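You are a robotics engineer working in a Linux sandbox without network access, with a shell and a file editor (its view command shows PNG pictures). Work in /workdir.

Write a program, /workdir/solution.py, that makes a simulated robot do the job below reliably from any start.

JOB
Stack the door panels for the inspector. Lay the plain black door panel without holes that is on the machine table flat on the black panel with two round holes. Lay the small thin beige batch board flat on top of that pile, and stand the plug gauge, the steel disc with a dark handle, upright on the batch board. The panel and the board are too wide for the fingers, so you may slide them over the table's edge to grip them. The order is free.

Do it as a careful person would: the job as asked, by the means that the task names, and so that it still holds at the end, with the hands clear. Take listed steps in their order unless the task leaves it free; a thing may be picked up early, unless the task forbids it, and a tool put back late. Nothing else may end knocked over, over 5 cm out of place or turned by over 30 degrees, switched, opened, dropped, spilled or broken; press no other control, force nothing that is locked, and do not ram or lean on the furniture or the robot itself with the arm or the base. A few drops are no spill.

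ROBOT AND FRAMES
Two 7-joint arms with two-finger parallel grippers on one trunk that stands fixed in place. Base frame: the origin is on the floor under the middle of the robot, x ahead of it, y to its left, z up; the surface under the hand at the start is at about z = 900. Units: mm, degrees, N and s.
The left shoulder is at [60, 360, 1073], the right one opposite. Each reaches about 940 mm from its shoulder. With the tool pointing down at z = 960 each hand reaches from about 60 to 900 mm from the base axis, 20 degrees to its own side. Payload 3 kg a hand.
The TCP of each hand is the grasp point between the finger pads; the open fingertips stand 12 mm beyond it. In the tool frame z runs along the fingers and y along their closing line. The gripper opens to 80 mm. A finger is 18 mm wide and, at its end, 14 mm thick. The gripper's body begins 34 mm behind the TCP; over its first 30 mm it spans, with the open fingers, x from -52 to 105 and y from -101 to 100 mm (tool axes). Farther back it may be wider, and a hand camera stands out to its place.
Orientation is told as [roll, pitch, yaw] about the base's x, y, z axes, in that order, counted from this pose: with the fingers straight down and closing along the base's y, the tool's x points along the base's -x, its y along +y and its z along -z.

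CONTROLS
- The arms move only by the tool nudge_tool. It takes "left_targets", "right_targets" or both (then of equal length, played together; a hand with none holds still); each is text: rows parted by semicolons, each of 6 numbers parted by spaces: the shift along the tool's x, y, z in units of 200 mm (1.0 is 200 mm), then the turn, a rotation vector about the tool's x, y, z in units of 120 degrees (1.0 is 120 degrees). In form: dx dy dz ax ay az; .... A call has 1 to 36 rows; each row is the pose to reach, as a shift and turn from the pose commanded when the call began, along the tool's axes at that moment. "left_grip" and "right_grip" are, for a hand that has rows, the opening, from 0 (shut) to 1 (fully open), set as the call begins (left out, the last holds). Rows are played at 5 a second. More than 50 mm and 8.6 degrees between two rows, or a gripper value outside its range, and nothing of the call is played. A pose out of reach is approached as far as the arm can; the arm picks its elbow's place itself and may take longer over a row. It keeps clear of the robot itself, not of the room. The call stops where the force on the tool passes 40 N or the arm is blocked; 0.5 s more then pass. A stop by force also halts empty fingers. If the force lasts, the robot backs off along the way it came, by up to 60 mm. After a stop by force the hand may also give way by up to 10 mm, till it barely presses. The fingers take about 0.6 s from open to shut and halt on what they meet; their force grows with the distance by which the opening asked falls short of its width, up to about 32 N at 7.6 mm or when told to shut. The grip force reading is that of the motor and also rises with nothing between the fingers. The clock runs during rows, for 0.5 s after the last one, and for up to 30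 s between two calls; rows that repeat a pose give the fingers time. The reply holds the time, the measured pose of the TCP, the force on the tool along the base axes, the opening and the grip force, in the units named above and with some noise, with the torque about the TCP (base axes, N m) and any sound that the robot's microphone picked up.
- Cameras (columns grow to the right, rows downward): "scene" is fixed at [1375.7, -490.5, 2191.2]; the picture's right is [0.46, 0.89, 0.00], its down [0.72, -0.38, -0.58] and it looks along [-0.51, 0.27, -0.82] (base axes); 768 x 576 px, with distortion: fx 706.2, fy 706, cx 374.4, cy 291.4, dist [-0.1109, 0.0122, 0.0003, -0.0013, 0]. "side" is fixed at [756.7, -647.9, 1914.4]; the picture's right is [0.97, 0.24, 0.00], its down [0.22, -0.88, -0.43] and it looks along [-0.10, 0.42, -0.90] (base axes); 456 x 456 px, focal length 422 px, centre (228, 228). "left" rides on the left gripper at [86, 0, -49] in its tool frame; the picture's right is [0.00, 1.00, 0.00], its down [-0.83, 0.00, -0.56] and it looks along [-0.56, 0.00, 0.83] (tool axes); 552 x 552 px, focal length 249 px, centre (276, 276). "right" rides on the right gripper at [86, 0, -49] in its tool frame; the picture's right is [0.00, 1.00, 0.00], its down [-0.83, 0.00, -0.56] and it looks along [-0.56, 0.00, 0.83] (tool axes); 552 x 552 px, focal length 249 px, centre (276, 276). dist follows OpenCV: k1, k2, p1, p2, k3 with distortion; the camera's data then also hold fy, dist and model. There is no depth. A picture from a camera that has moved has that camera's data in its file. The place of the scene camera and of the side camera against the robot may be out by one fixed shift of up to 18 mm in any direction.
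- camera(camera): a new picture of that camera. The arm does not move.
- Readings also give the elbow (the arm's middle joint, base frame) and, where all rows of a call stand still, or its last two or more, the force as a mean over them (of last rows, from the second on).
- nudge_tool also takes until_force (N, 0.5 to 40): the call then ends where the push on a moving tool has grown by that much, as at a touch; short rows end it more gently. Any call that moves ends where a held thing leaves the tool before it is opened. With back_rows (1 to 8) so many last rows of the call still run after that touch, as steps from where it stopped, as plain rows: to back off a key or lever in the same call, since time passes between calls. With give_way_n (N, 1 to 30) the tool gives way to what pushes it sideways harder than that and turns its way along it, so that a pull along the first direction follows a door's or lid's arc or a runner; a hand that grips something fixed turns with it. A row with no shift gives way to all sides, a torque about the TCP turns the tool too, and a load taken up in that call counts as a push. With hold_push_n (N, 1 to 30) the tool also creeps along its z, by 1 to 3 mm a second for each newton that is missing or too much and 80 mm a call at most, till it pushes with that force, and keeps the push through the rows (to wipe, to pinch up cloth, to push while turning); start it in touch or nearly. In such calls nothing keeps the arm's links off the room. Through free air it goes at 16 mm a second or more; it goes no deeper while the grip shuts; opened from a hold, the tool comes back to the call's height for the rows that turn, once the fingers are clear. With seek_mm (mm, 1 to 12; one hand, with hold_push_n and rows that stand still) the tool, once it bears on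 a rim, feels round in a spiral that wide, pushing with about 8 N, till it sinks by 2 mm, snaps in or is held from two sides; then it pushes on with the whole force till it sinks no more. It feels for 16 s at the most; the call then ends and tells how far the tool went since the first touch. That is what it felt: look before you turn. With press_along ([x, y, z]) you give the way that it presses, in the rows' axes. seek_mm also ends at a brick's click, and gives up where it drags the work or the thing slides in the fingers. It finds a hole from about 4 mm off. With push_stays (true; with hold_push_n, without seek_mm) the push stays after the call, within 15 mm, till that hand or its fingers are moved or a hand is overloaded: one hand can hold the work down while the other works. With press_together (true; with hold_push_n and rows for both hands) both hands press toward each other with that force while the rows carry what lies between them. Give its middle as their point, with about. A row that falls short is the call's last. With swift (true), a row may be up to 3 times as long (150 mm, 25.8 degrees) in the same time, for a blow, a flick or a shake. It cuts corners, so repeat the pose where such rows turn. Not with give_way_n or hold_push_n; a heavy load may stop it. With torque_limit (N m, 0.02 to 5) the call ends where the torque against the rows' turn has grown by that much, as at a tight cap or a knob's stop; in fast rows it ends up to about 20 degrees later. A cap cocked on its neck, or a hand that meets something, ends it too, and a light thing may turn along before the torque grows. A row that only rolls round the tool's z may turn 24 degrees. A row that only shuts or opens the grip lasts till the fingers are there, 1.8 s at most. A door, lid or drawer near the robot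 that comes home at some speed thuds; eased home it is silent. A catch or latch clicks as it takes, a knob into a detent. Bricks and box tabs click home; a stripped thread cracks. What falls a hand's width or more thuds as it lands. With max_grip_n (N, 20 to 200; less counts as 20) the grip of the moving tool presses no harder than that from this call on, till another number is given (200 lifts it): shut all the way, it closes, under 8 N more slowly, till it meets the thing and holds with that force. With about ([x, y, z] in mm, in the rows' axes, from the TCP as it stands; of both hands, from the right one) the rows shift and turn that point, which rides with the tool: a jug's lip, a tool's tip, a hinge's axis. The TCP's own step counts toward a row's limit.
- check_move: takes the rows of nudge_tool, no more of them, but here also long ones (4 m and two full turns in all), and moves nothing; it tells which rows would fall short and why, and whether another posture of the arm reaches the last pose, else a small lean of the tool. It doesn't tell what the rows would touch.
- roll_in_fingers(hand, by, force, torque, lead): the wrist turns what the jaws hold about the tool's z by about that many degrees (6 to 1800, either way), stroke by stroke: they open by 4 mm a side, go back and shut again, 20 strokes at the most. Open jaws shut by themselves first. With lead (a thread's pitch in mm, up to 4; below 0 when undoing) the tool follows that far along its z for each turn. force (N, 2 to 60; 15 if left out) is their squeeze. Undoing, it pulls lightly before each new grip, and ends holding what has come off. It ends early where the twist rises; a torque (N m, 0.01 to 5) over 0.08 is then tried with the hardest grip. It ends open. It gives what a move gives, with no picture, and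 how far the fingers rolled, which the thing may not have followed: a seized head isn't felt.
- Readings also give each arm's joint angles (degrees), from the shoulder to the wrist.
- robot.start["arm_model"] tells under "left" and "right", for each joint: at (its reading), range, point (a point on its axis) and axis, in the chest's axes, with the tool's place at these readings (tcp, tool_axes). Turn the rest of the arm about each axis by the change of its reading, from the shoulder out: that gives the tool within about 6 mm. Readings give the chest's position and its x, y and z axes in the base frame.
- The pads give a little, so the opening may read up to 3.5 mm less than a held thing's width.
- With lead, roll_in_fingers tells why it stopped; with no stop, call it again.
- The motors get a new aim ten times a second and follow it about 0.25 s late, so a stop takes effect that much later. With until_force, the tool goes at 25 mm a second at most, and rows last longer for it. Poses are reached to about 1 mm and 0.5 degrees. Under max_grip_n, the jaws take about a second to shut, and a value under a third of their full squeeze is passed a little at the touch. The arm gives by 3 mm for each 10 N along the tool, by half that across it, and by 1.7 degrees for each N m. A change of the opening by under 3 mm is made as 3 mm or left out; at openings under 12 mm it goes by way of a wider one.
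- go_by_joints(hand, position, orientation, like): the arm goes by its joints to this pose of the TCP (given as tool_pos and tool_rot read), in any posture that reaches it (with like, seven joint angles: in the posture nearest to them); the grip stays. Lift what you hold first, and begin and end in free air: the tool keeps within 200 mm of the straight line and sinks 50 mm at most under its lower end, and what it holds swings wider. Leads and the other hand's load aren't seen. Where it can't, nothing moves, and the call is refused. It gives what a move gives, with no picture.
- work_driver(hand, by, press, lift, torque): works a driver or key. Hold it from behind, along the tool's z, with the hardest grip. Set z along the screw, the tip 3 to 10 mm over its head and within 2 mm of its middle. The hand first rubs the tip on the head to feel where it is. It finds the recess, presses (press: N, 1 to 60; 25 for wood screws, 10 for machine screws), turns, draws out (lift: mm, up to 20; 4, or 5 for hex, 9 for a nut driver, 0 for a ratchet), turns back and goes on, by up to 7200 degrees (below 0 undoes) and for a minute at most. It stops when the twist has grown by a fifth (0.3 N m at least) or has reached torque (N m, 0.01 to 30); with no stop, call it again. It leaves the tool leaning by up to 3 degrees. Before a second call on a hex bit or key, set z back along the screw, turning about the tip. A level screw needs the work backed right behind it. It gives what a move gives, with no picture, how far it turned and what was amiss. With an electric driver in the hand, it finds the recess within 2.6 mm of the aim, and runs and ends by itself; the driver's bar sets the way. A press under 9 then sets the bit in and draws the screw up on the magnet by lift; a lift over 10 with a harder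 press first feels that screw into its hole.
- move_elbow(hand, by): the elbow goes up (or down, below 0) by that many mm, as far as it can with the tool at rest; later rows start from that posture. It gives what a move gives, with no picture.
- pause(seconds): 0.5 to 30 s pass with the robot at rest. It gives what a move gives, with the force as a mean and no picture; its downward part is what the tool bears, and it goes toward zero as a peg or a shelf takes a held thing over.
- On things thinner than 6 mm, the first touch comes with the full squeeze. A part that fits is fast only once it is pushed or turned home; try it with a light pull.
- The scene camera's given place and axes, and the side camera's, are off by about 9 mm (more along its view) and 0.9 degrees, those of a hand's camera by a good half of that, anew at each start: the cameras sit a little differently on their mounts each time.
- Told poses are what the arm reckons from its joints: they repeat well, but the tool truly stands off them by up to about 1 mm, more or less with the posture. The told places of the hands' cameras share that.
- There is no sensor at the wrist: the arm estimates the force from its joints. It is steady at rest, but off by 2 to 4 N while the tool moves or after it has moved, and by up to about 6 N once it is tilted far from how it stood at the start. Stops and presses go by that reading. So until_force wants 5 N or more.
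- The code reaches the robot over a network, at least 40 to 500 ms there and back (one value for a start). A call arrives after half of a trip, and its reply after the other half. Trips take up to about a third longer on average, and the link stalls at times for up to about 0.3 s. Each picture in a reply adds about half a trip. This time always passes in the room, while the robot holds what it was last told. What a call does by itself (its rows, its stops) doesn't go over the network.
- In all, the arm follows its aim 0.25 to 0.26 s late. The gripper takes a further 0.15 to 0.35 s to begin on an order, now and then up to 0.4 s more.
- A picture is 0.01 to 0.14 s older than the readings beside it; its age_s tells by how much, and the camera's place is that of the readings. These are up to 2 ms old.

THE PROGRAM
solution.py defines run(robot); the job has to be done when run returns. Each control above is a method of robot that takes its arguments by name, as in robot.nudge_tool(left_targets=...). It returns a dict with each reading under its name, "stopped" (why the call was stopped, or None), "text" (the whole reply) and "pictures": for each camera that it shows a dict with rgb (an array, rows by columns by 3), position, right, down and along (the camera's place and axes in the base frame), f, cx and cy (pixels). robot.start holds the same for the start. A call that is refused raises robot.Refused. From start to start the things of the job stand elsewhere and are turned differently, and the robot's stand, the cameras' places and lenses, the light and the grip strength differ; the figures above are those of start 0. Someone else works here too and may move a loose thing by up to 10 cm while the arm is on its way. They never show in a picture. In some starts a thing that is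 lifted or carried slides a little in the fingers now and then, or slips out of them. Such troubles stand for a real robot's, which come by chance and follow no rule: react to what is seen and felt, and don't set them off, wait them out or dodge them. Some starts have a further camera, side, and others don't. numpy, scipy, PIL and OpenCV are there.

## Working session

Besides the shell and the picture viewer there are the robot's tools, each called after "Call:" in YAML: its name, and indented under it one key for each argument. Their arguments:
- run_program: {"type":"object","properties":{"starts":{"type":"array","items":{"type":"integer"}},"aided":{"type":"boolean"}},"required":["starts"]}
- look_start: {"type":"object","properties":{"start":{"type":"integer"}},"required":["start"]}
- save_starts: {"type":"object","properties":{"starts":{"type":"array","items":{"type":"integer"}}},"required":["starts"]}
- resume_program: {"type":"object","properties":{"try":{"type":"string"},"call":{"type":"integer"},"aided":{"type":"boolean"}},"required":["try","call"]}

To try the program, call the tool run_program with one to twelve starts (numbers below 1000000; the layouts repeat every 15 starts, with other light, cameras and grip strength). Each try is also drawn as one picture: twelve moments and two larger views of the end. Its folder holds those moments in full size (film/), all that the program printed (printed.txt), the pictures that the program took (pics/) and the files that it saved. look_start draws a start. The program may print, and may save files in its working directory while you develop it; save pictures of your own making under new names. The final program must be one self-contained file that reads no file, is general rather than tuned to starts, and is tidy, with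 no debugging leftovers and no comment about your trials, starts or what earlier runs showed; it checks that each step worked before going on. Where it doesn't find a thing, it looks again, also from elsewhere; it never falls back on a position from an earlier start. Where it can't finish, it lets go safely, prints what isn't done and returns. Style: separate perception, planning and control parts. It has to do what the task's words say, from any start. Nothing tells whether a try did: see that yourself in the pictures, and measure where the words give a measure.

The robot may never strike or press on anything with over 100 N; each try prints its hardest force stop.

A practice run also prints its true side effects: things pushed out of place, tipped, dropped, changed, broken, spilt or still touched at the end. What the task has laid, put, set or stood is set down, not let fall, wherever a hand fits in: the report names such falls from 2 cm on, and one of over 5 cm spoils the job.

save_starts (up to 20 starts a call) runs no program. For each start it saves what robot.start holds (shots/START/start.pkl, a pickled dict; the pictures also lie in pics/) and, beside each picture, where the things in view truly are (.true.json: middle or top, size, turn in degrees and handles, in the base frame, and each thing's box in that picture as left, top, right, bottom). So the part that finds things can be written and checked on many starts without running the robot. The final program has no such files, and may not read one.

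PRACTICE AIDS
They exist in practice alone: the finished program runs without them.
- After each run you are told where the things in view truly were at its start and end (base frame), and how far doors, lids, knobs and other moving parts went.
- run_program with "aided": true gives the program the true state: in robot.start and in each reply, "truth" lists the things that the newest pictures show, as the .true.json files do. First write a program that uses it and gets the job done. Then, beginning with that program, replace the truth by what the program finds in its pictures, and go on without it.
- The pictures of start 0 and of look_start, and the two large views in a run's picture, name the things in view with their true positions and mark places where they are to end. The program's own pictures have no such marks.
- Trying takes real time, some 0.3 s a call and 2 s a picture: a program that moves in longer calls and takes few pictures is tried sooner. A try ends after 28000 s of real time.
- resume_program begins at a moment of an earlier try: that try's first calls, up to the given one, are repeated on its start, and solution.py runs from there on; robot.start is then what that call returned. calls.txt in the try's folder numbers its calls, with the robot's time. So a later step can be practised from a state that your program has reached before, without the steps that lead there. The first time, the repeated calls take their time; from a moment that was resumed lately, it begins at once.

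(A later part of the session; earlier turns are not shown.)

```bash
cd /workdir && cat parts/40_views.py parts/42_shapes.py parts/44_search.py
```

```text
# ======================================================================================
# Perception: pictures
# ======================================================================================

DIRECTIONS = 12             # edges are sorted into this many directions
COLOURS = ("dark", "black", "warm", "not warm", "beige", "blue")
COARSE = 4                  # what hides the table is worked out for every fourth pixel


def mount_frame(error):
    """The small shift (mm) and turn (degrees) by which a camera sits off its told pose."""
    return frame(error[:3], Rotation.from_rotvec(error[3:], degrees=True).as_matrix())


def edge_masks(tones, valid):
    """For each direction, the pixels on an edge that runs about that way."""
    slopes = np.stack([cv2.Sobel(tones, cv2.CV_32F, *order, scale=1e4 / 8) for order in ((1, 0), (0, 1))])
    strongest = (slopes ** 2).sum(0).argmax(-1)
    across, down = np.take_along_axis(slopes, strongest[None, ..., None], -1)[..., 0]
    faint = max(120.0, 1.5 * float(np.median(np.hypot(across, down)[valid])))
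    edges = (cv2.Canny(across.astype(np.int16), down.astype(np.int16), faint, 2 * faint, L2gradient=True) > 0) & valid
    directions = np.degrees(np.arctan2(-across[edges], down[edges]))
    masks = np.zeros((DIRECTIONS, *edges.shape), bool)
    masks[:, edges] = np.abs(wrap(directions - np.arange(DIRECTIONS)[:, None] * 180 / DIRECTIONS, 180)) < 19
    return list(masks)


def colour_masks(rgb, tones):
    """The pixels of each of the COLOURS, with the camera's colour cast taken out."""
    brightness, warmth = rgb.mean(-1), tones[..., 0] - tones[..., 2]
    warmth -= np.percentile(warmth[::COARSE, ::COARSE], 30)
    warm = warmth > 0.17
    return [(brightness < 170) & ~warm, (brightness < 110) & ~warm, warm, ~warm,
            (brightness > 90) & warm, warmth < -0.17]


class View:
    """One picture, freed of its distortion, with its edges and colours."""

    def __init__(self, camera, picture, error):
        """error is what is known of how the camera sits off its told pose."""
        self.camera, self.error, self.focus = camera, error, picture["f"]
        axes = np.column_stack([picture[axis] for axis in ("right", "down", "along")])
        self.pose = frame(picture["position"], Rotation.from_matrix(axes).as_matrix()) @ mount_frame(error)
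        self.rgb, self.valid, self.centre = self._straightened(picture)
        self.size = self.valid.shape[::-1]
        tones = np.log(cv2.GaussianBlur(self.rgb.astype(np.float32), (0, 0), 0.7) + 20)
        self.lightness = tones.mean(-1)
        # for each direction of edges and each colour: how far each pixel is from the nearest such pixel
        self.gaps = np.array([np.minimum(cv2.distanceTransform(np.uint8(~mask), cv2.DIST_L2, 5), 1000)
                              for mask in edge_masks(tones, self.valid) + colour_masks(self.rgb, tones)])

    @staticmethod
    def _straightened(picture):
        """The picture as a pinhole camera would take it, which of its pixels are real, and its centre."""
        rgb, border = np.asarray(picture["rgb"], np.uint8), 32 if "dist" in picture else 2
        f, cx, cy = picture["f"], picture["cx"] - 0.5, picture["cy"] - 0.5
        lens = np.array([[f, 0, cx], [0, picture.get("fy", f), cy], [0, 0, 1]])
        pinhole = np.array([[f, 0, cx + border], [0, f, cy + border], [0, 0, 1]])
        maps = cv2.initUndistortRectifyMap(lens, np.array(picture.get("dist", [0] * 5), float), None, pinhole,
                                           [side + 2 * border for side in rgb.shape[1::-1]], cv2.CV_32FC1)
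        real = cv2.remap(np.ones(rgb.shape[:2], np.uint8), *maps, cv2.INTER_NEAREST)
        return (cv2.remap(rgb, *maps, cv2.INTER_LINEAR, borderMode=cv2.BORDER_REPLICATE),
                cv2.erode(real, np.ones((5, 5)), borderValue=0) > 0, pinhole[:2, 2])

    @property
    def eye(self):
        return self.pose[:3, 3]

    def pixels(self, x, y):
        """Rows and columns for picture coordinates (in focal lengths), kept within the picture."""
        return tuple(np.clip(value * self.focus + np.float32(centre + 0.5), 0, side - 1).astype(np.int32)
                     for value, centre, side in zip((y, x), self.centre[::-1], self.valid.shape))

    @cached_property
    def _rays(self):
        columns, rows = np.meshgrid(*(np.arange(COARSE / 2, side + COARSE / 2, COARSE) for side in self.size))
        return np.float32(np.stack([columns - self.centre[0], rows - self.centre[1], np.full(rows.shape, self.focus)],
                                   axis=-1) / self.focus)

    def box_depths(self, blocks):
        """A coarse picture of how far ahead of the camera the nearest of these boxes is."""
        depths = np.full(self._rays.shape[:2], np.inf, np.float32)
        for block in blocks:
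            camera = np.float32(inverse(block.pose) @ self.pose)
            with np.errstate(divide="ignore", invalid="ignore"):
                slowness = 1 / np.einsum("ij,rcj->irc", camera[:3, :3], self._rays)
                middles = -camera[:3, 3, None, None] * slowness
                halves = np.abs(np.float32(block.size)[:, None, None] / 2 * slowness)
                enters, leaves = (middles - halves).max(0), (middles + halves).min(0)
            depths = np.where((0 < enters) & (enters < leaves), np.minimum(depths, enters), depths)
        return depths

    def ball_depths(self, balls):
        """The same for balls."""
        depths, directions = np.full(self._rays.shape[:2], np.inf, np.float32), np.float32(unit(self._rays))
        for middle, radius in zip(np.float32(apply(inverse(self.pose), balls[:, :3])), balls[:, 3]):
            if middle @ middle > radius ** 2:
                hit = directions @ middle > math.sqrt(middle @ middle - radius ** 2)
                depths[hit] = np.minimum(depths[hit], middle[2] - radius / 2)
        return depths
# ======================================================================================
# Perception: what the machine and the things look like
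# ======================================================================================

@dataclass(frozen=True)
class Shape:
    """The edges and the spots of colour by which something is known, in its own frame."""
    edges: np.ndarray
    spots: dict                 # colour: points; the first colour is that of its middle, too
    lever: float                # how far its edges are from the axis about which it may be turned
    period: float               # it looks the same after a turn of so many degrees
    stride: float               # mm between the places that a search tries first
    clearness: float            # the share of its edges that a picture usually shows
    lighter: np.ndarray = None  # points that are lighter than the spots of its first colour

    @property
    def body(self):
        """The first colour and its spots."""
        return next(iter(self.spots.items()))


def edge_rows(points, pieces, face, other_face, weight, offset=0.0):
    """Samples of edges as rows of 14 numbers.

    The point, the piece of edge that it stands for, the normals of the two faces that meet there (it
    shows if one of them does), its weight, and how far aside it is seen (on something round).
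    """
    rows = np.zeros((len(points), 14), np.float32)
    for columns, values in zip(np.split(rows, (3, 6, 9, 12, 13), axis=1),
                               (points, pieces, face, other_face, weight, offset)):
        columns[:] = values
    return rows


def line_edge(start, end, spacing, face, other_face, weight=1.0, offset=0.0):
    way = np.subtract(end, start)
    count = max(1, round(np.linalg.norm(way) / spacing))
    points = start + (np.arange(count)[:, None] + 0.5) / count * way
    return edge_rows(points, way / count, face, other_face, weight, offset)


def rim_edges(corners, spacing, face=None, weight=1.0):
    """A level outline; it shows with that face, or where the wall on its right-hand side does."""
    ends = np.roll(corners, -1, 0)
    return np.concatenate([line_edge(start, end, spacing, wall, wall if face is None else face, weight)
                           for start, end, wall in zip(corners, ends, unit(np.cross(ends - corners, UP)))])


def box_edges(x, y, z, spacing):
    """The top and the foot of a box that spans these ranges."""
    top = Block.spanning(np.eye(4), x, y, z).outline()
    return np.concatenate([rim_edges(top, spacing, UP), rim_edges(top - (z[1] - z[0]) * UP, spacing)])


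def ring_edges(middle, radius, count, face=None, weight=1.0):
    outward = turn_about(UP, np.arange(count) * 360 / count)[:, :, 0]
    return edge_rows(middle + radius * outward, np.cross(UP, outward) * 2 * math.pi * radius / count,
                     outward, outward if face is None else face, weight)


def post_edges(foot, height, radius, spacing):
    """The two sides of an upright cylinder."""
    return np.concatenate([line_edge(foot, foot + height * UP, spacing, AHEAD, -AHEAD, offset=side * radius)
                           for side in (-1, 1)])


def spot_grid(xs, ys, zs):
    return np.array(list(itertools.product(xs, ys, zs)), np.float32)


def panel_shape(bored):
    x, y, z = ((-side / 2, side / 2) for side in PANEL_SIZE)
    field = Block.spanning(np.eye(4), (-132, 132), (-65, 65), z).outline()
    edges = [box_edges(x, y, z, 20), rim_edges(field[::-1], 22, weight=0.6)]
    spots = {"dark": spot_grid((-165, -80, 0, 80, 165), (-80, 0, 80), z[1:])}
    if not bored:
        return Shape(np.concatenate(edges), spots | {"not warm": spot_grid((-121, 121), (-90, 90), z[1:])},
                     180, 180, 20, 0.9)
    holes = spot_grid((-121.5, 121.5), (-90,), z[1:])
    return Shape(np.concatenate(edges + [ring_edges(hole, 17.5, 8, UP) for hole in holes]),
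                 spots | {"warm": holes}, 180, 360, 20, 0.9)


def board_shape():
    top = Block(np.eye(4), BOARD_SIZE).outline()
    return Shape(rim_edges(top, 10, UP), {"beige": spot_grid((-60, 0, 60), (-20, 0, 20), top[:1, 2])}, 70, 180, 10, 0.9)


def gauge_shape():
    foot = -GAUGE_SIZE[2] / 2 * UP
    disc = foot + 12.5 * UP
    edges = [post_edges(foot + 20 * UP, 55, 10.5, 6), ring_edges(-foot, 10, 14, UP), ring_edges(disc, 17.5, 20, UP),
             ring_edges(disc, 7.5, 8), ring_edges(foot, 17.5, 14, weight=0.5)]
    return Shape(np.concatenate(edges), {"black": spot_grid((0,), (0,), (-5, 10, 25))}, 0, 0, 6, 0.8,
                 lighter=ring_edges(disc, 14, 8)[:, :3])


def machine_shape():
    edges = [line_edge((0, -1500, 0), (0, 638, 0), 40, UP, -AHEAD),
             box_edges((347, 373), (-113, 240), (0, 16), 25),                   # the fence
             box_edges((277, 537), (-1270, -1092), (0, 24), 40),                # the hinge tray
             box_edges((564, 602), (-879, -359), (134, 332), 40)]               # the control box
    edges += [line_edge((x, y, 134), (x, y, 332), 30, np.sign(x - 583) * AHEAD, np.sign(y + 619) * LEFT)
              for x in (564, 602) for y in (-879, -359)]
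    for head in np.array([(145, 0, 236), (145, 244, 236)]):
        edges += [post_edges(head, 64, 42, 20), ring_edges(head, 42, 14), post_edges(head + 150 * UP, 90, 23, 30)]
    return Shape(np.concatenate(edges), {"blue": spot_grid((330, 480), (-1240, -1180, -1120), (5,))}, 700, 360, 25, 0.7)


SHAPES = {"machine": machine_shape(), "bored": panel_shape(True), "plain": panel_shape(False),
          "board": board_shape(), "gauge": gauge_shape()}
LYING_GAUGE = replace(SHAPES["gauge"], lever=40, period=360, stride=8)
# ======================================================================================
# Perception: finding a shape in one picture
# ======================================================================================

NEIGHBOURS = np.array(list(itertools.product((-1, 0, 1), repeat=3)), float)
CHANCE = 0.5                # a place whose quality is under this speaks against the thing


@dataclass(frozen=True)
class Sighting:
    """Where one picture shows a thing."""
    camera: str
    error: np.ndarray           # of the camera's mount, as it was taken to be
    distance: float
    place: np.ndarray
    covariance: np.ndarray
    sensitivity: np.ndarray     # how the place changes with the error of the camera's mount
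    extent: float               # how many pixels of its edges ought to show
    share: float                # how much of the whole thing that is
    quality: float              # about 1 if they do show and its colours are right

    @property
    def evidence(self):
        return self.extent * (self.quality - CHANCE)

    @property
    def is_good(self):
        return self.quality > 0.72 and self.extent > 40

    @property
    def is_whole(self):
        """Whether it is enough to know the thing by."""
        return self.is_good and self.share > 0.55


class Matcher:
    """Rates places (x, y and yaw) of a shape by how well they fit one picture."""

    BLUR = 1.5                  # pixels by which an edge may be off at the best

    def __init__(self, view, shape, rest, depths):
        """rest is the shape's height and tilt, as a pose; depths tell what hides it."""
        self.view, self.shape, self.rest, self.depths = view, shape, rest, depths

    def _poses(self, places, mount=np.eye(4)):
        """The shape's poses in the camera's frame."""
        return np.float32(inverse(self.view.pose @ mount) @ place_frames(places) @ self.rest)

    @staticmethod
    def _turned(poses, vectors):
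        return (poses[:, :3, :3].reshape(-1, 3) @ vectors.T).reshape(len(poses), 3, -1).swapaxes(0, 1)

    def _project(self, poses, points):
        """Picture coordinates (in focal lengths) and depths of points, for each pose."""
        x, y, z = self._turned(poses, points) + poses[:, :3, 3].T[..., None]
        z = np.maximum(z, 1)
        return x / z, y / z, z

    def _edges(self, poses, edges):
        """Picture coordinates, depths and pieces (in pixels) of edge samples, and whether they face the camera."""
        points, pieces, face, other_face, _, offsets = np.split(edges, (3, 6, 9, 12, 13), axis=1)
        x, y, z = self._project(poses, points)
        along = self._turned(poses, pieces)
        across, down = (along[0] - x * along[2]) / z, (along[1] - y * along[2]) / z
        if offsets.any():
            # the plane through the eye and a cylinder's axis has the normal (down, -across, slant)
            slant = y * across - x * down
            aside = offsets.T * np.sqrt(across ** 2 + down ** 2 + slant ** 2) / (across ** 2 + down ** 2 + 1e-12) / z
            x, y = x + aside * down, y - aside * across
        eyes = -np.einsum("kij,ki->kj", poses[:, :3, :3], poses[:, :3, 3])
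        facing = (eyes @ face.T > dot(face, points)) | (eyes @ other_face.T > dot(other_face, points))
        return x, y, z, across * self.view.focus, down * self.view.focus, facing

    def _look_up(self, layers, x, y, z, tolerance):
        """Whether the picture can show these points, and how near they come to what is wanted there."""
        view = self.view
        row, column = view.pixels(x, y)
        shown = view.valid[row, column] & (z > 30) & (z < self.depths[row // COARSE, column // COARSE])
        slack = np.maximum(tolerance * view.focus / z, self.BLUR)
        return shown, np.exp(-0.5 * (view.gaps[layers, row, column] / slack) ** 2)

    def _colour(self, poses, colour, points, tolerance):
        return self._look_up(DIRECTIONS + COLOURS.index(colour), *self._project(poses, points), tolerance)

    def _match(self, poses, tolerance, every=1):
        """For each pose: the edge samples' weights, which of them are shown and matched, and the quality."""
        edges = self.shape.edges[::every]
        x, y, z, across, down, facing = self._edges(poses, edges)
        layers = np.rint(np.arctan2(down, across) * (DIRECTIONS / math.pi)).astype(np.int32) % DIRECTIONS
        shown, matches = self._look_up(layers, x, y, z, tolerance)
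        lengths = np.minimum(np.hypot(across, down), np.linalg.norm(edges[:, 3:6], axis=1))
        weights = lengths * (every * edges[:, 12]) * facing
        quality = dot(weights * shown, matches) / (dot(weights, shown) + 1e-6) / self.shape.clearness
        for colour, points in self.shape.spots.items():
            in_sight, right = self._colour(poses, colour, points, tolerance)
            quality -= 1.5 * dot(in_sight, 1 - right) / (in_sight.sum(1) + 0.5)
        if self.shape.lighter is not None:
            light, dark = (self.view.lightness[self.view.pixels(*self._project(poses, points)[:2])].mean(1)
                           for points in (self.shape.lighter, self.shape.body[1]))
            quality -= np.clip(1.5 * (0.25 - light + dark), 0, 0.5)
        return weights, shown, matches, quality

    def evidence(self, places, tolerance, every=1):
        rated = (self._match(self._poses(part), tolerance, every)
                 for part in np.array_split(places, len(places) // 500 + 1))
        return np.concatenate([dot(weights, shown) * (quality - CHANCE) for weights, shown, _, quality in rated])

    def steps(self, step):
        """A step in x, y and yaw that moves the shape's edges by about so many mm."""
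        return np.array([step, step, math.degrees(step / self.shape.lever) if self.shape.lever else 0.0])

    def _climb(self, places, step, finest=0.5, cost=lambda places: 0.0):
        """The best place near these, which lie about a step apart."""
        while True:
            best = places[np.argsort(cost(places) - self.evidence(places, 0.6 * step))[:10]]
            if step <= finest:
                return best[0]
            step /= 2
            places = np.unique(np.round((best[:, None] + NEIGHBOURS * self.steps(step)).reshape(-1, 3), 3), axis=0)

    def near(self, place, reach):
        """The sighting of the shape within about so many mm of a place."""
        count = min(5, math.ceil(reach / 5))
        offsets = np.array(list(itertools.product(range(-count, count + 1), repeat=3))) * self.steps(reach / count)
        weights, shown, _, _ = self._match(self._poses(place[None]), reach)

        def cost(places):
            away = (places - place) / np.maximum(self.steps(reach), 1e-6)
            return 0.04 * (dot(weights, shown) + 30) * dot(away, away)

        return self.sighting(self._climb(np.unique(place + offsets, axis=0), reach / count, cost=cost))

    def likely_places(self, middles):
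        """The best few places of the shape with its middle at one of these points, a stride apart."""
        stride, (colour, spots) = self.shape.stride, self.shape.body
        places = np.column_stack([middles[:, :2], np.zeros(len(middles))])
        shown, right = self._colour(self._poses(places), colour, spots.mean(0)[None], 0.6 * stride)
        yaws = np.arange(0, self.shape.period, self.steps(stride)[2]) if self.shape.lever else np.zeros(1)
        places = (places[(shown & (right > 0.4))[:, 0], None] + yaws[:, None] * UP).reshape(-1, 3)
        if not len(places):
            return []
        peaks = distinct(places, self.evidence(places, 0.6 * stride, every=2), self.steps(2.5 * stride), 12)
        return [self._climb(peak + NEIGHBOURS * self.steps(stride / 2), stride / 2, finest=1.5) for peak in peaks]

    def sighting(self, place):
        poses = self._poses(place[None])
        (weights,), (shown,), (matches,), (quality,) = self._match(poses, 0.0)
        x, y, z, across, down, _ = self._edges(poses, self.shape.edges)
        moved_x, moved_y = self._edges(np.concatenate(
            [self._poses(place + 0.1 * np.eye(3)),
             *(self._poses(place[None], mount_frame(error)) for error in 0.1 * np.eye(6))]), self.shape.edges)[:2]
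        slopes = ((moved_x - x) * down - (moved_y - y) * across) * self.view.focus / 0.1 / (np.hypot(across, down) + 1e-6)
        information = (slopes * (weights * shown * (matches > 0.5)) / 30) @ np.float64(slopes.T)
        covariance = np.linalg.inv(information[:3, :3] + np.eye(3) / 100 ** 2)
        extent = dot(weights, shown)
        colours_shown = all(self._colour(poses, *spots, 0.0)[0].any() for spots in self.shape.spots.items())
        return Sighting(self.view.camera, self.view.error, np.linalg.norm(poses[0, :3, 3]), place, covariance,
                        covariance @ information[:3, 3:], extent, colours_shown * extent / (weights.sum() + 1e-6), quality)


def distinct(places, scores, apart, most):
    """The best places that differ from each other by more than so much."""
    places, chosen = places[np.argsort(-scores)[:4000]], []
    while len(places) and len(chosen) < most:
        chosen.append(places[0])
        places = places[(np.abs(places - places[0]) > apart).any(1)]
    return chosen
```

```bash
cd /workdir && cat parts/45_belief.py parts/46_sight.py
```

```text
# ======================================================================================
# Perception: putting the sightings together
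# ======================================================================================

class Belief:
    """The errors of the cameras' mounts and the places of machine and things that fit all sightings best.

    Each time that a thing has been moved, its new place is a new unknown.
    """

    FIXED_MOUNT = (10, 10, 13, 0.7, 0.7, 0.7)       # spreads, in mm and degrees
    HAND_MOUNT = (3.5, 3.5, 4.5, 0.35, 0.35, 0.35)
    NEW_PLACE = (60, 60, 20)
    SIGHTING = (1.0, 1.0, 0.25)                     # of the error that the edges of one sighting share

    def __init__(self):
        self.guess, self.spreads = np.zeros(0), np.zeros(0)
        self.mean, self.covariance = np.zeros(0), np.zeros((0, 0))
        self.parts = {}                 # camera or thing: which of the unknowns are now its own
        self.sightings = {}             # key: the unknowns of the place, the sighting

    def __getitem__(self, name):
        return self.mean[self.parts[name]]

    def begin(self, name, guess, spreads=NEW_PLACE):
        self.parts[name] = len(self.guess) + np.arange(len(guess))
        self.guess, self.spreads = np.append(self.guess, guess), np.append(self.spreads, spreads)
        self.mean = np.append(self.mean, guess)
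        self.covariance = linalg.block_diag(self.covariance, np.diag(np.square(spreads)))

    def mount(self, camera):
        if camera not in self.parts:
            self.begin(camera, np.zeros(6), self.HAND_MOUNT if camera in HANDS else self.FIXED_MOUNT)
        return self[camera]

    def spread(self, name):
        return np.sqrt(np.diag(self.covariance)[self.parts[name]])

    def sightings_of(self, name):
        return [sighting for part, sighting in self.sightings.values() if part is self.parts[name]]

    def _equations(self, parts_and_sightings):
        """How sightings depend on the unknowns and by how much they are off, in standard deviations."""
        slopes, offs = np.zeros((len(parts_and_sightings), 3, len(self.mean))), []
        for slope, (part, sighting) in zip(slopes, parts_and_sightings):
            scale = np.linalg.inv(np.linalg.cholesky(sighting.covariance + np.diag(np.square(self.SIGHTING))))
            slope[:, part], slope[:, self.parts[sighting.camera]] = scale, scale @ sighting.sensitivity
            off = sighting.place - self.mean[part] - sighting.sensitivity @ (self[sighting.camera] - sighting.error)
            offs.append(scale @ (off[0], off[1], wrap(off[2])))
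        return slopes.reshape(-1, len(self.mean)), np.concatenate(offs)

    def surprise(self, name, sightings):
        """By how many standard deviations sightings show a thing away from its place."""
        slopes, offs = self._equations([(self.parts[name], sighting) for sighting in sightings])
        staying = slopes @ self.covariance @ slopes.T + np.eye(len(offs))
        freedom = 100 * slopes[:, self.parts[name]]
        return math.sqrt(abs(offs @ (np.linalg.solve(staying, offs) - np.linalg.solve(staying + freedom @ freedom.T, offs))))

    def add(self, name, sightings):
        """Takes sightings in; those that do not agree with the rest count for little."""
        part = self.parts[name]
        for sighting in sightings:
            key = len(self.sightings) if sighting.camera in HANDS else (sighting.camera, part[0])
            if key not in self.sightings or sighting.evidence > 0.8 * self.sightings[key][1].evidence:
                self.sightings[key] = part, sighting
        slopes, offs = self._equations(list(self.sightings.values()))
        weights, start = np.ones(len(offs)), self.mean
        for _ in range(6):
            self.covariance = np.linalg.inv((slopes.T * weights) @ slopes + np.diag(self.spreads ** -2.0))
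            change = self.covariance @ (slopes.T @ (weights * offs) + (self.guess - start) / self.spreads ** 2)
            left = (offs - slopes @ change).reshape(-1, 3)
            weights = np.repeat(1 / (1 + dot(left, left) / 9), 3)
        self.mean = start + change
# ======================================================================================
# Perception: keeping track of the machine and the things
# ======================================================================================

HIDING_PARTS = ("near bit", "far bit", "near head", "far head", "head carriers", "carrier arms", "control box", "gantry")
WORK_AREA = ((-20, 630), (-1300, 600))          # in the machine frame: where a thing is searched for


def machine_places():
    """All the ways that the machine may stand before the robot."""
    yaws, distances, shifts = np.meshgrid(np.arange(-90, 91, 2.5), np.arange(225, 700, 25), np.arange(-400, 1100, 25))
    origins = turn_about(UP, yaws.ravel())[:, :2, :2] @ np.column_stack([distances.ravel(), shifts.ravel()])[..., None]
    return np.column_stack([origins[..., 0], yaws.ravel()])


def rest_of(pose):
    """The height and tilt of a pose."""
    return inverse(place_frames(place_of(pose)[None])[0]) @ pose


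@dataclass(frozen=True)
class Guess:
    """A pose in which something may be, and what each picture shows there."""
    pose: np.ndarray
    sightings: list

    @property
    def evidence(self):
        return sum(max(sighting.evidence, sighting.evidence / 4) for sighting in self.sightings)

    @property
    def good(self):
        return sorted((sighting for sighting in self.sightings if sighting.is_good), key=lambda one: -one.evidence)

    @property
    def is_convincing(self):
        return any(sighting.is_whole for sighting in self.sightings)


class Finder:
    """Finds the machine or one of the things in the pictures of one glance."""

    def __init__(self, name, layout, views, depths):
        """depths tell for each view what robot and machine hide."""
        self.name, self.layout, self.views = name, layout, views
        upper = [thing.grown(3) for thing in (layout.things().values() if name == "machine" else layout.above(name))]
        self.depths = [np.where(np.isfinite(view.box_depths(upper)), 0, depth) for view, depth in zip(views, depths)]

    def matchers(self, pose):
        shape = SHAPES[self.name] if is_upright(pose) else LYING_GAUGE
        return [Matcher(view, shape, rest_of(pose), depths) for view, depths in zip(self.views, self.depths)]

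    def check(self, pose, reach=50.0):
        """What the pictures show at a pose, or clearly enough within reach of it."""
        sightings = []
        for matcher in self.matchers(pose):
            close = matcher.near(place_of(pose), 10.0)
            wide = matcher.near(place_of(pose), reach) if close.quality < 0.95 and close.extent and reach > 10 else close
            sightings.append(wide if wide.is_whole and wide.evidence > 1.1 * close.evidence + 5 else close)
        return Guess(pose, sightings)

    def machine_guesses(self):
        matchers, places = self.matchers(frame(TABLE_HEIGHT * UP)), machine_places()
        evidence = sum(matcher.evidence(places, 20.0, every=3) for matcher in matchers)
        return [Guess(place_frames(place[None], TABLE_HEIGHT)[0], [matcher.near(place, 50.0) for matcher in matchers])
                for place in distinct(places, evidence, (70, 70, 6), 16)]

    def thing_guesses(self, numbers, around, radius, raised, lying=False):
        """The most likely poses within a radius, by the views with these numbers; if raised, on other things too."""
        stride = (LYING_GAUGE if lying else SHAPES[self.name]).stride
        grid = np.array(np.meshgrid(*(np.arange(*span, stride) for span in WORK_AREA), [0])).reshape(3, -1).T
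        middles = apply(self.layout.machine, grid)
        middles = middles[np.linalg.norm((middles - around)[:, :2], axis=1) < radius]
        floors = np.round((self.layout.floor_under(self.name, middles) - TABLE_HEIGHT) / 6) * 6
        on_table = Layout(self.layout.machine).resting_pose(self.name, np.zeros(3), lying)
        found = []
        for floor in np.unique(floors if raised else 0):
            rest = shifted(on_table, floor * UP)
            for matcher in np.array(self.matchers(rest))[numbers]:
                found += [(matcher.sighting(place), rest)
                          for place in matcher.likely_places(middles[floors == floor])]
        found = sorted((pair for pair in found if pair[0].quality > 0.6 and pair[0].share > 0.4),
                       key=lambda pair: -pair[0].evidence)
        return [self.check(place_frames(sighting.place[None])[0] @ rest) for sighting, rest in found[:4]]

    def other_rests(self, guess):
        """The guess tried on the bare table, and as the things under it would carry it."""
        place = guess.good[0].place if guess.good else place_of(guess.pose)
        poses = [guess.pose]
        for layout in (self.layout, Layout(self.layout.machine)):
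            pose = layout.resting_pose(self.name, place, not is_upright(guess.pose))
            if all(np.any(np.greater(pose_gap(rest_of(pose), rest_of(other)), (3.0, 1.5))) for other in poses):
                poses.append(pose)
        return [self.check(pose) for pose in poses[1:]]


class Sight:
    """Keeps the layout up to date from the pictures that it is given."""

    NEAR = 550.0                # a hand's camera this near shows a thing well
    FARTHEST_MOVE = 140.0       # of a thing that the robot has not touched

    def __init__(self):
        self.belief = Belief()
        self.rests = {}         # height and tilt of all that has a place
        self.held, self.handled = None, set()

    @property
    def layout(self):
        poses = {name: place_frames(self.belief[name][None])[0] @ rest for name, rest in self.rests.items()}
        doubt = max(0.0, 4 * self.belief.spread("machine")[:2].max() - 12) if "machine" in poses else 0.0
        return Layout(poses.get("machine"), doubt=doubt,
                      **{name: Block(poses[name], size) for name, size in SIZES.items() if name in poses})

    def is_sure(self, name):
        """Whether a thing has been seen from close by since it was last moved."""
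        return name in self.rests and self.belief.spread(name)[:2].max() < 5 and any(
            sighting.is_whole and sighting.camera in HANDS and sighting.distance < self.NEAR
            for sighting in self.belief.sightings_of(name))

    def expect(self, name, thing):
        """Takes note that a thing has been moved to about that place; None if it is in a hand."""
        self.held = name if thing is None else None
        self.handled.add(name)
        self.rests.pop(name, None)
        if thing is not None:
            self._begin(name, thing.pose)

    def _begin(self, name, pose):
        self.belief.begin(name, place_of(pose))
        self.rests[name] = rest_of(pose)

    def study(self, pictures, blocks, balls):
        """Takes in the pictures of one glance; the boxes and balls are those of the robot and its load."""
        views = [View(camera, picture, self.belief.mount(camera)) for camera, picture in pictures.items()
                 if picture["position"][2] > TABLE_HEIGHT + 50]
        depths = [np.minimum(view.box_depths(blocks), view.ball_depths(balls)) for view in views]
        self._follow_machine(Finder("machine", self.layout, views, depths))
        parts = [self.layout.part(name).grown(0.85 * MACHINE_PARTS[name][3]) for name in HIDING_PARTS]
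        depths = [np.minimum(depth, view.box_depths(parts)) for view, depth in zip(views, depths)]
        for name in SIZES:
            if name != self.held:
                self._follow(Finder(name, self.layout, views, depths))

    def _follow_machine(self, finder):
        if "machine" in self.rests:
            guess = finder.check(self.layout.machine, 10.0 + self.layout.doubt)
        else:
            guess = max(finder.machine_guesses(), key=lambda guess: guess.evidence)
            self._begin("machine", guess.pose)
        if guess.good:
            self.belief.add("machine", guess.good)

    def _follow(self, finder):
        name, thing, sure = finder.name, getattr(finder.layout, finder.name), self.is_sure(finder.name)
        best = known = thing and finder.check(thing.pose)

        def consider(guesses):
            least = 1.05 * max(0.0, best.evidence) + 12 if best else 0.0
            return max((guess for guess in guesses if guess.is_convincing and guess.evidence > least),
                       key=lambda guess: guess.evidence, default=best)

        if sure:
            numbers = [number for number, one in enumerate(known.sightings) if one.share > 0.4 and not one.is_good]
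        else:
            numbers = list(range(len(finder.views)))
        around, radius = (thing.middle, self.FARTHEST_MOVE) if sure else (0.0, np.inf)
        for lying in (False, True)[:1 + (name == "gauge")]:
            numbers = [number for number in numbers if not lying or finder.views[number].camera in HANDS]
            if numbers and not (best and any(one.is_whole and one.distance < self.NEAR for one in best.sightings)):
                best = consider(finder.thing_guesses(numbers, around, radius, name in self.handled, lying))
        if best and not (sure and best is known):
            best = consider(finder.other_rests(best))
        if not best or not best.good:
            return
        if best is not known or sure and self.belief.surprise(name, best.good) > 4.5:
            self._begin(name, place_frames(best.good[0].place[None])[0] @ rest_of(best.pose))
        self.belief.add(name, best.good)
```

```bash
cd /workdir && cat parts/80_job.py parts/72_handling.py parts/56_looks.py
```

```text
# ======================================================================================
# The job
# ======================================================================================

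TITLES = {"bored": "the bored panel", "plain": "the plain panel", "board": "the batch board", "gauge": "the plug gauge"}


def is_stacked(layout, name):
    """Whether a thing lies flat or stands upright on what it belongs on."""
    thing, support = getattr(layout, name), getattr(layout, SUPPORTS[name])
    return (thing is not None and support is not None and thing.pose[2, 2] > 0.999
            and abs(thing.middle[2] - thing.size[2] / 2 - support.top) < PANEL_RECESS + 1
            and support.covers(thing.middle, 18))


def misfit(layout, name):
    """By how many mm and degrees a stacked flat thing is off the middle of its support."""
    thing, support = getattr(layout, name), getattr(layout, SUPPORTS[name])
    return np.linalg.norm(thing.middle[:2] - support.middle[:2]), abs(wrap(thing.yaw - support.yaw, 180))


class Job:
    """Looks at the table and does what is left to do, step by step."""

    MOST_STEPS = 40

    def __init__(self, body, sight):
        self.body, self.sight = body, sight
        self.random = np.random.default_rng(0)
        self.resting = {}               # hand: the posture in which it has been put out of the way
        self.squarings = 0
        self.failures = 0               # of late
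        self.holding = None             # the thing that was last picked up, its planner and its transfer

    @property
    def layout(self):
        return self.sight.layout

    def run(self):
        self.sight.study(self.views(self.body.robot.start["pictures"]))
        for hand in HANDS:
            self.rest(hand)
            self.body.arms[hand].try_grip()
        print("strength", [arm.strength for arm in self.body.arms.values()])  # DEV
        self.glance()
        for _ in range(self.MOST_STEPS):
            step = self.next_step()
            if step is None:
                break
            print("STEP", step.func.__name__, step.args, self.body.readings["time_s"])  # DEV
            try:
                step()
                self.failures *= 0.7
            except Setback as setback:
                self.failures += 1
                print(f"Setback: {setback}.")
                self.note_loss()
                self.glance()
        for hand in HANDS:
            self.rest(hand)

    def note_loss(self):
        """If the carried thing is gone from the hand, opens that and expects the thing below it."""
        if self.holding:
            name, planner, transfer = self.holding
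            arm, size = self.body.arms[transfer.pick.hand], planner.thing.size
            if not arm.is_holding and getattr(self.layout, name) is None:
                arm.let_go(FULL_OPENING)
                x, y, _ = apply(arm.pose, planner.loaded(arm.hand, transfer.grip).load.balls[:, :3].mean(0))
                self.sight.expect(name, Block(flat_frame(x, y, self.layout.table_height + size[2] / 2, 0), size))

    def next_step(self):
        if any(arm.is_holding for arm in self.body.arms.values()):
            return partial(self.deliver)
        for name in TITLES:
            if not self.sight.is_sure(name):
                return partial(self.look_at, name)
        for name in FLAT_KINDS:
            if not is_stacked(self.layout, name):
                return partial(self.fetch, name)
            shift, turn = misfit(self.layout, name)
            if name == "plain" and not is_stacked(self.layout, "board") and (shift > 14 or turn > 5) and self.squarings < 3:
                return partial(self.square, name)
        return None if is_stacked(self.layout, "gauge") else partial(self.fetch, "gauge")

    # Getting about ---------------------------------------------------------------------

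    def space(self, hand, other_posture=None):
        other = self.body.other(hand)
        return Space(hand, self.body.arms[hand].model, self.layout,
                     robot_balls(other.model, other.posture if other_posture is None else other_posture))

    def spaces(self):
        """The room of each arm while the other one rests."""
        return {hand: self.space(hand, self.resting[self.body.other(hand).hand]) for hand in HANDS}

    def rest(self, hand):
        arm, space = self.body.arms[hand], self.space(hand)
        if hand not in self.resting or np.abs(arm.posture - self.resting[hand]).max() > 3:
            self.go_to(space, rest_fits(space))
            self.resting[hand] = arm.posture

    def go_to(self, space, fits):
        """Takes the arm to the beginning of one of the fits, and gives that."""
        arm = self.body.arms[space.hand]
        found = plan_approach(space, arm.posture, fits, self.random)
        if not found:
            raise Setback(f"no free way is found for the {arm.hand} arm")
        arm.travel(space, found[0])
        return found[1]

    def approach(self, fits):
        """Clears the other arm away and takes the hand to where one of its fits begins; gives that."""
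        arm = self.body.arms[min(fits, key=lambda fit: fit.cost).hand]
        self.rest(self.body.other(arm.hand).hand)
        fit = self.go_to(self.space(arm.hand), [fit for fit in fits if fit.hand == arm.hand])
        if arm.opening != fit.course.opening:
            arm.set_opening(fit.course.opening)
        return fit

    def make_ready(self, space, fit):
        """Makes sure that the arm can go through the course from the posture that it has come into."""
        arm = self.body.arms[fit.hand]
        if course_clearance(space, arm.posture, fit.course.steps) < min(fit.clearance, 12) - 5:
            arm.hop(fit.postures[0])
            if course_clearance(space, arm.posture, fit.course.steps) < -8:
                raise Setback(f"the {arm.hand} arm has not come into the planned posture")

    # Looking ---------------------------------------------------------------------------

    def views(self, pictures):
        return pictures

    def glance(self, *hands):
        """Studies new pictures from the fixed cameras and those of these hands."""
        pictures = {}
        for camera in self.body.robot.start["pictures"]:
            if camera in hands or camera not in HANDS:
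                pictures |= self.body.call("camera", camera=camera)["pictures"]
        self.sight.study(self.views(pictures))

    def look_at(self, name):
        thing = getattr(self.layout, name)
        points = np.concatenate([thing.outline(), [thing.middle + thing.size[2] / 2 * UP]])
        fits = [fit for space in self.spaces().values() for fit in look_fits(space, points, 190 + thing.size[0] / 2.5)]
        hand = min(fits, key=lambda fit: fit.cost + joint_distance(self.body.arms[fit.hand].posture, fit.postures[0]) / 60).hand
        self.approach([fit for fit in fits if fit.hand == hand])
        self.glance(hand)

    def has_moved(self, hand, name):
        """Looks whether a thing is still where it was taken to be."""
        before = getattr(self.layout, name)
        self.glance(hand)
        now = getattr(self.layout, name)
        return now is None or np.linalg.norm(now.middle - before.middle) > 8 or (
            name != "gauge" and abs(wrap(now.yaw - before.yaw, 180)) > 4)

    def confirm(self, hand, name):
        if self.has_moved(hand, name):
            raise Setback(f"{TITLES[name]} is no longer where it was")

    # Handling --------------------------------------------------------------------------

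    def whim(self):
        """A random cost that makes the next try differ from those that have just failed."""
        return self.random.uniform(0, 40 * min(self.failures, 4))

    def slide(self, planner, goal):
        """Slides a flat thing to a place, or as far toward it as one stroke goes."""
        name, spaces, way = planner.name, self.spaces(), planner.way(goal)
        ways = ([] if way is None else [way]) + planner.sidesteps(goal)
        strokes = ([fit for space in spaces.values() for fit in planner.strokes(space, way)] for way in ways)
        fits = next(filter(None, strokes), None)
        if not fits:
            raise Setback(f"no way is found to slide {TITLES[name]}")
        whims = {manner: 2 * self.whim() for manner in (PINCH, PRESS, LEAN)}
        fit = self.approach([replace(fit, course=replace(fit.course, cost=fit.course.cost + self.whim()
                                                         + whims[fit.course.manner])) for fit in fits])
        self.make_ready(self.space(fit.hand).without(name), fit)
        self.confirm(fit.hand, name)
        print("  stroke", fit.hand, fit.course.manner.touches.__name__, len(fit.postures) - 2, "steps; goal", np.round(goal, 1), "cl", round(fit.clearance), "from thing", np.round(apply(inverse(planner.thing.pose), fit.course.legs["touch"][0][:3, 3])))  # DEV
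        self.sight.expect(name, planner.thing)
        motion = slide_with(self.body.arms[fit.hand], fit.course)
        self.sight.expect(name, Block(motion @ planner.thing.pose, planner.thing.size))

    def square(self, name):
        self.squarings += 1
        self.slide(Slide(self.layout, name, SUPPORTS[name]), place_of(getattr(self.layout, SUPPORTS[name]).pose))

    def transfer_planner(self, name):
        if name == "gauge":
            return GaugeTransfer(self.spaces(), self.random)
        strength = min(arm.strength for arm in self.body.arms.values())
        sag = float(np.clip(3.2 * (22.5 - strength), 3, 26)) if name == "plain" else 4.0
        return FlatTransfer(self.spaces(), name, sag, self.random)

    def fetch(self, name):
        """Picks a thing up if a hand can take it where it lies, else slides it toward the table's edge."""
        planner = self.transfer_planner(name)
        transfer = planner.plan()
        if transfer:
            return self.pick(name, planner, transfer)
        if name in FLAT_KINDS:
            slide = Slide(self.layout, name)
            transfer = planner.plan([(place, cost + self.whim()) for place, cost in planner.edge_places(slide)])
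        if not transfer:
            raise Setback(f"no way is found to move {TITLES[name]}")
        return self.slide(slide, transfer.pick.course.place)

    def pick(self, name, planner, transfer):
        arm = self.body.arms[transfer.pick.hand]
        print("  transfer", arm.hand, {k: v for k, v in vars(transfer.grip).items() if k != "kind"}, round(transfer.pick.clearance), round(transfer.put.clearance), transfer.put.course.cost)  # DEV
        self.approach([transfer.pick])
        self.make_ready(self.space(arm.hand).without(name), transfer.pick)
        self.confirm(arm.hand, name)
        self.sight.expect(name, planner.thing)
        self.holding = name, planner, transfer
        pick_up(arm, transfer.pick.course, transfer.grip.thickness)
        self.glance(arm.hand)
        self.sight.expect(name, None)
        arm.travel(planner.loaded(arm.hand, transfer.grip), transfer.way)
        self.put(transfer.put)

    def deliver(self):
        """Plans anew how to take the held thing to its support."""
        name, earlier, transfer = self.holding
        planner = earlier.in_spaces(self.spaces())
        hand, grip = transfer.pick.hand, transfer.grip
        self.put(self.go_to(planner.loaded(hand, grip), planner.puts(hand, grip)))

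    def put(self, fit):
        name, planner, _ = self.holding
        arm = self.body.arms[fit.hand]
        self.make_ready(self.space(arm.hand), fit)
        self.confirm(arm.hand, SUPPORTS[name])
        self.sight.expect(name, Block(fit.course.outcome, planner.thing.size))
        (stand_down if name == "gauge" else lay_down)(arm, fit.course)


def run(robot):
    Job(Body(robot), Sight()).run()
# ======================================================================================
# Control: handling the things
# ======================================================================================

@contextmanager
def retreating(arm, poses):
    """Takes the open hand out of harm's way through these poses if what is done inside fails."""
    try:
        yield
    except Setback:
        if not arm.is_holding:
            arm.set_opening(FULL_OPENING)
            arm.try_move(poses() if callable(poses) else poses, step=10, turn=3)
        raise


def feel_top(arm, touch, sink):
    """Sends the hand so far below the top of a thing; gives how far over the touch pose that top is."""
    arm.move([shifted(touch, 5 * UP)], step=5, until_force=10)
    for depth in (sink, sink + 2, sink + 4):
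        arm.persist([shifted(touch, -depth * UP)], 0.8, 1)
        if arm.pose[2, 3] - arm.aim[2, 3] > max(1.2, sink - 2):
            return arm.pose[2, 3] - touch[2, 3]
    raise Setback("the fingers find nothing to press on")


def pinch_frame(arm, touch):
    """Takes a panel's frame between the fingers; gives how far over the touch pose the hand is then."""
    level = feel_top(arm, touch, 2.5) + 1.1
    if level > PANEL_RECESS + 0.3:
        raise Setback("the finger has not come down into the panel's field")
    for opening in (FULL_OPENING, FRAME_WIDTH + 10, FRAME_WIDTH - np.clip(150 / arm.strength, 5, 9)):
        arm.opening = opening
        arm.persist([shifted(touch, level * UP)] * (1 if opening == FULL_OPENING else 5), 1, 1)
    if abs(arm.width - FRAME_WIDTH) > 2.5:
        raise Setback("the fingers have not got hold of the panel's frame")
    return level


def slide_with(arm, course):
    """Puts the hand on a flat thing, slides it and takes the hand off again; gives how the hand has moved."""
    touch, manner = course.legs["touch"][0], course.manner

    def has_lost_it():
        return manner is PINCH and abs(arm.width - FRAME_WIDTH) > 2.5

    with retreating(arm, lambda: [shifted(arm.pose, HOVER * UP)]):
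        level = pinch_frame(arm, touch) if manner is PINCH else feel_top(arm, touch, manner.sink) - manner.sink
        start = arm.aim
        way = interpolate(start, [shifted(pose, level * UP) for pose in course.legs["slide"]], 10, 2.2)
        for part in np.array_split(way, math.ceil(len(way) / 12)):
            arm.persist(part, 11, 2.5, unless=has_lost_it)
            if has_lost_it():
                break
        print("  slid", round(level + manner.sink, 1), np.round(arm.pose[:3, 3] - arm.aim[:3, 3], 1), arm.width, arm._reading("force"))  # DEV
        end = min(way, key=lambda pose: sum(pose_gap(arm.aim, pose)))
        if manner is PINCH:
            arm.opening = FRAME_WIDTH + 14
            arm.persist([arm.aim] * 4, 1, 1)
        arm.persist([shifted(end, (manner.sink + 4) * UP)], 4, 2)
    arm.opening = FULL_OPENING
    arm.move([shifted(end, (HOVER - level) * UP)], step=12)
    return end @ inverse(start)


def pick_up(arm, course, thickness):
    """Reaches in, shuts the fingers on the thing and lifts it."""
    legs = course.legs
    with retreating(arm, legs["ready"]):
        arm.move(legs["reach"], step=5, until_force=12)
        if not arm.take_hold(thickness):
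            raise Setback("the fingers have not got hold of the thing")
    print("held", arm.width, arm.grip_force, arm._reading("force"))  # DEV
    with retreating(arm, lambda: [shifted(backed_off(arm.pose, 50), 20 * UP)]):
        arm.move(legs.get("tilt", []) + legs["lift"], step=12, turn=3)
    print("lifted", arm.width, arm.grip_force, arm._reading("force"))  # DEV


def lay_down(arm, course):
    """Lands a flat thing on its far edge, eases the near edge down and draws the finger out."""
    legs = course.legs
    arm.move(legs["land"][:1], step=6)
    print("landed", arm.width, arm._reading("force"))  # DEV
    arm.move(legs["land"][1:], step=10, turn=2.5)
    print("lowered", arm.width, arm._reading("force"))  # DEV
    arm.let_go(*np.linspace(arm.width, FULL_OPENING, 5)[1:])
    arm.move(legs["ease"], step=6, turn=2.5)
    print("eased", arm._reading("force"))  # DEV
    arm.move(legs["draw"], step=3)
    arm.move(legs["leave"], step=12)


def stand_down(arm, course):
    """Lowers the gauge till it stands, opens the fingers and draws back."""
    land = course.legs["land"][0]
    arm.try_move([shifted(land, 14 * UP)], step=5, until_force=8) and \
        arm.try_move([shifted(land, -5 * UP)], step=1.5, until_force=6)
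    print("stood", np.round(arm.pose[:3, 3] - land[:3, 3], 1), arm.width, arm._reading("force"))  # DEV
    arm.let_go(arm.width + 8, FULL_OPENING)
    arm.move([shifted(pose, (arm.aim[2, 3] - land[2, 3]) * UP) for pose in course.legs["leave"]], step=10)
# ======================================================================================
# Planning: where to look from
# ======================================================================================

SIGHT_LINE = np.array([-0.293, 0.0, 0.956])     # in the tool frame: the middle of what the fingers leave free


def look_fits(space, points, distance, shun=()):
    """Fits that show the points to the hand's camera from about that far, and not from the shunned places."""
    middle, courses = points.mean(0), []
    for heading, (pitch, roll), farther in itertools.product(
            range(0, 360, 30), ((90, 0), (75, 0), (60, 0), (73, 180), (55, 180), (40, 180), (25, 180)), (0, -70, 70)):
        axes = tool_axes(heading, pitch, roll)
        sight = axes @ SIGHT_LINE
        eye = middle - (distance + farther) * sight
        cost = math.degrees(math.acos(-sight[2])) / 1.5 + abs(farther) / 7
        cost += sum(max(0.0, 250 - np.linalg.norm(eye - place)) for place in shun)
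        rays = points + np.linspace(0.1, 1, 24)[:, None, None] * (eye - points)
        cost += 150 * (space.room.distance(rays) < 0).any(0).mean()
        courses.append(Course({"look": [frame(eye - axes @ HAND_CAMERA[:3, 3], axes)]}, cost))
    gaps = space.hand_clearance(np.array([course.steps[0] for course in courses]))
    return fit_courses(space, [course for course, gap in zip(courses, gaps) if gap >= AMPLE + 10], most=4)
```

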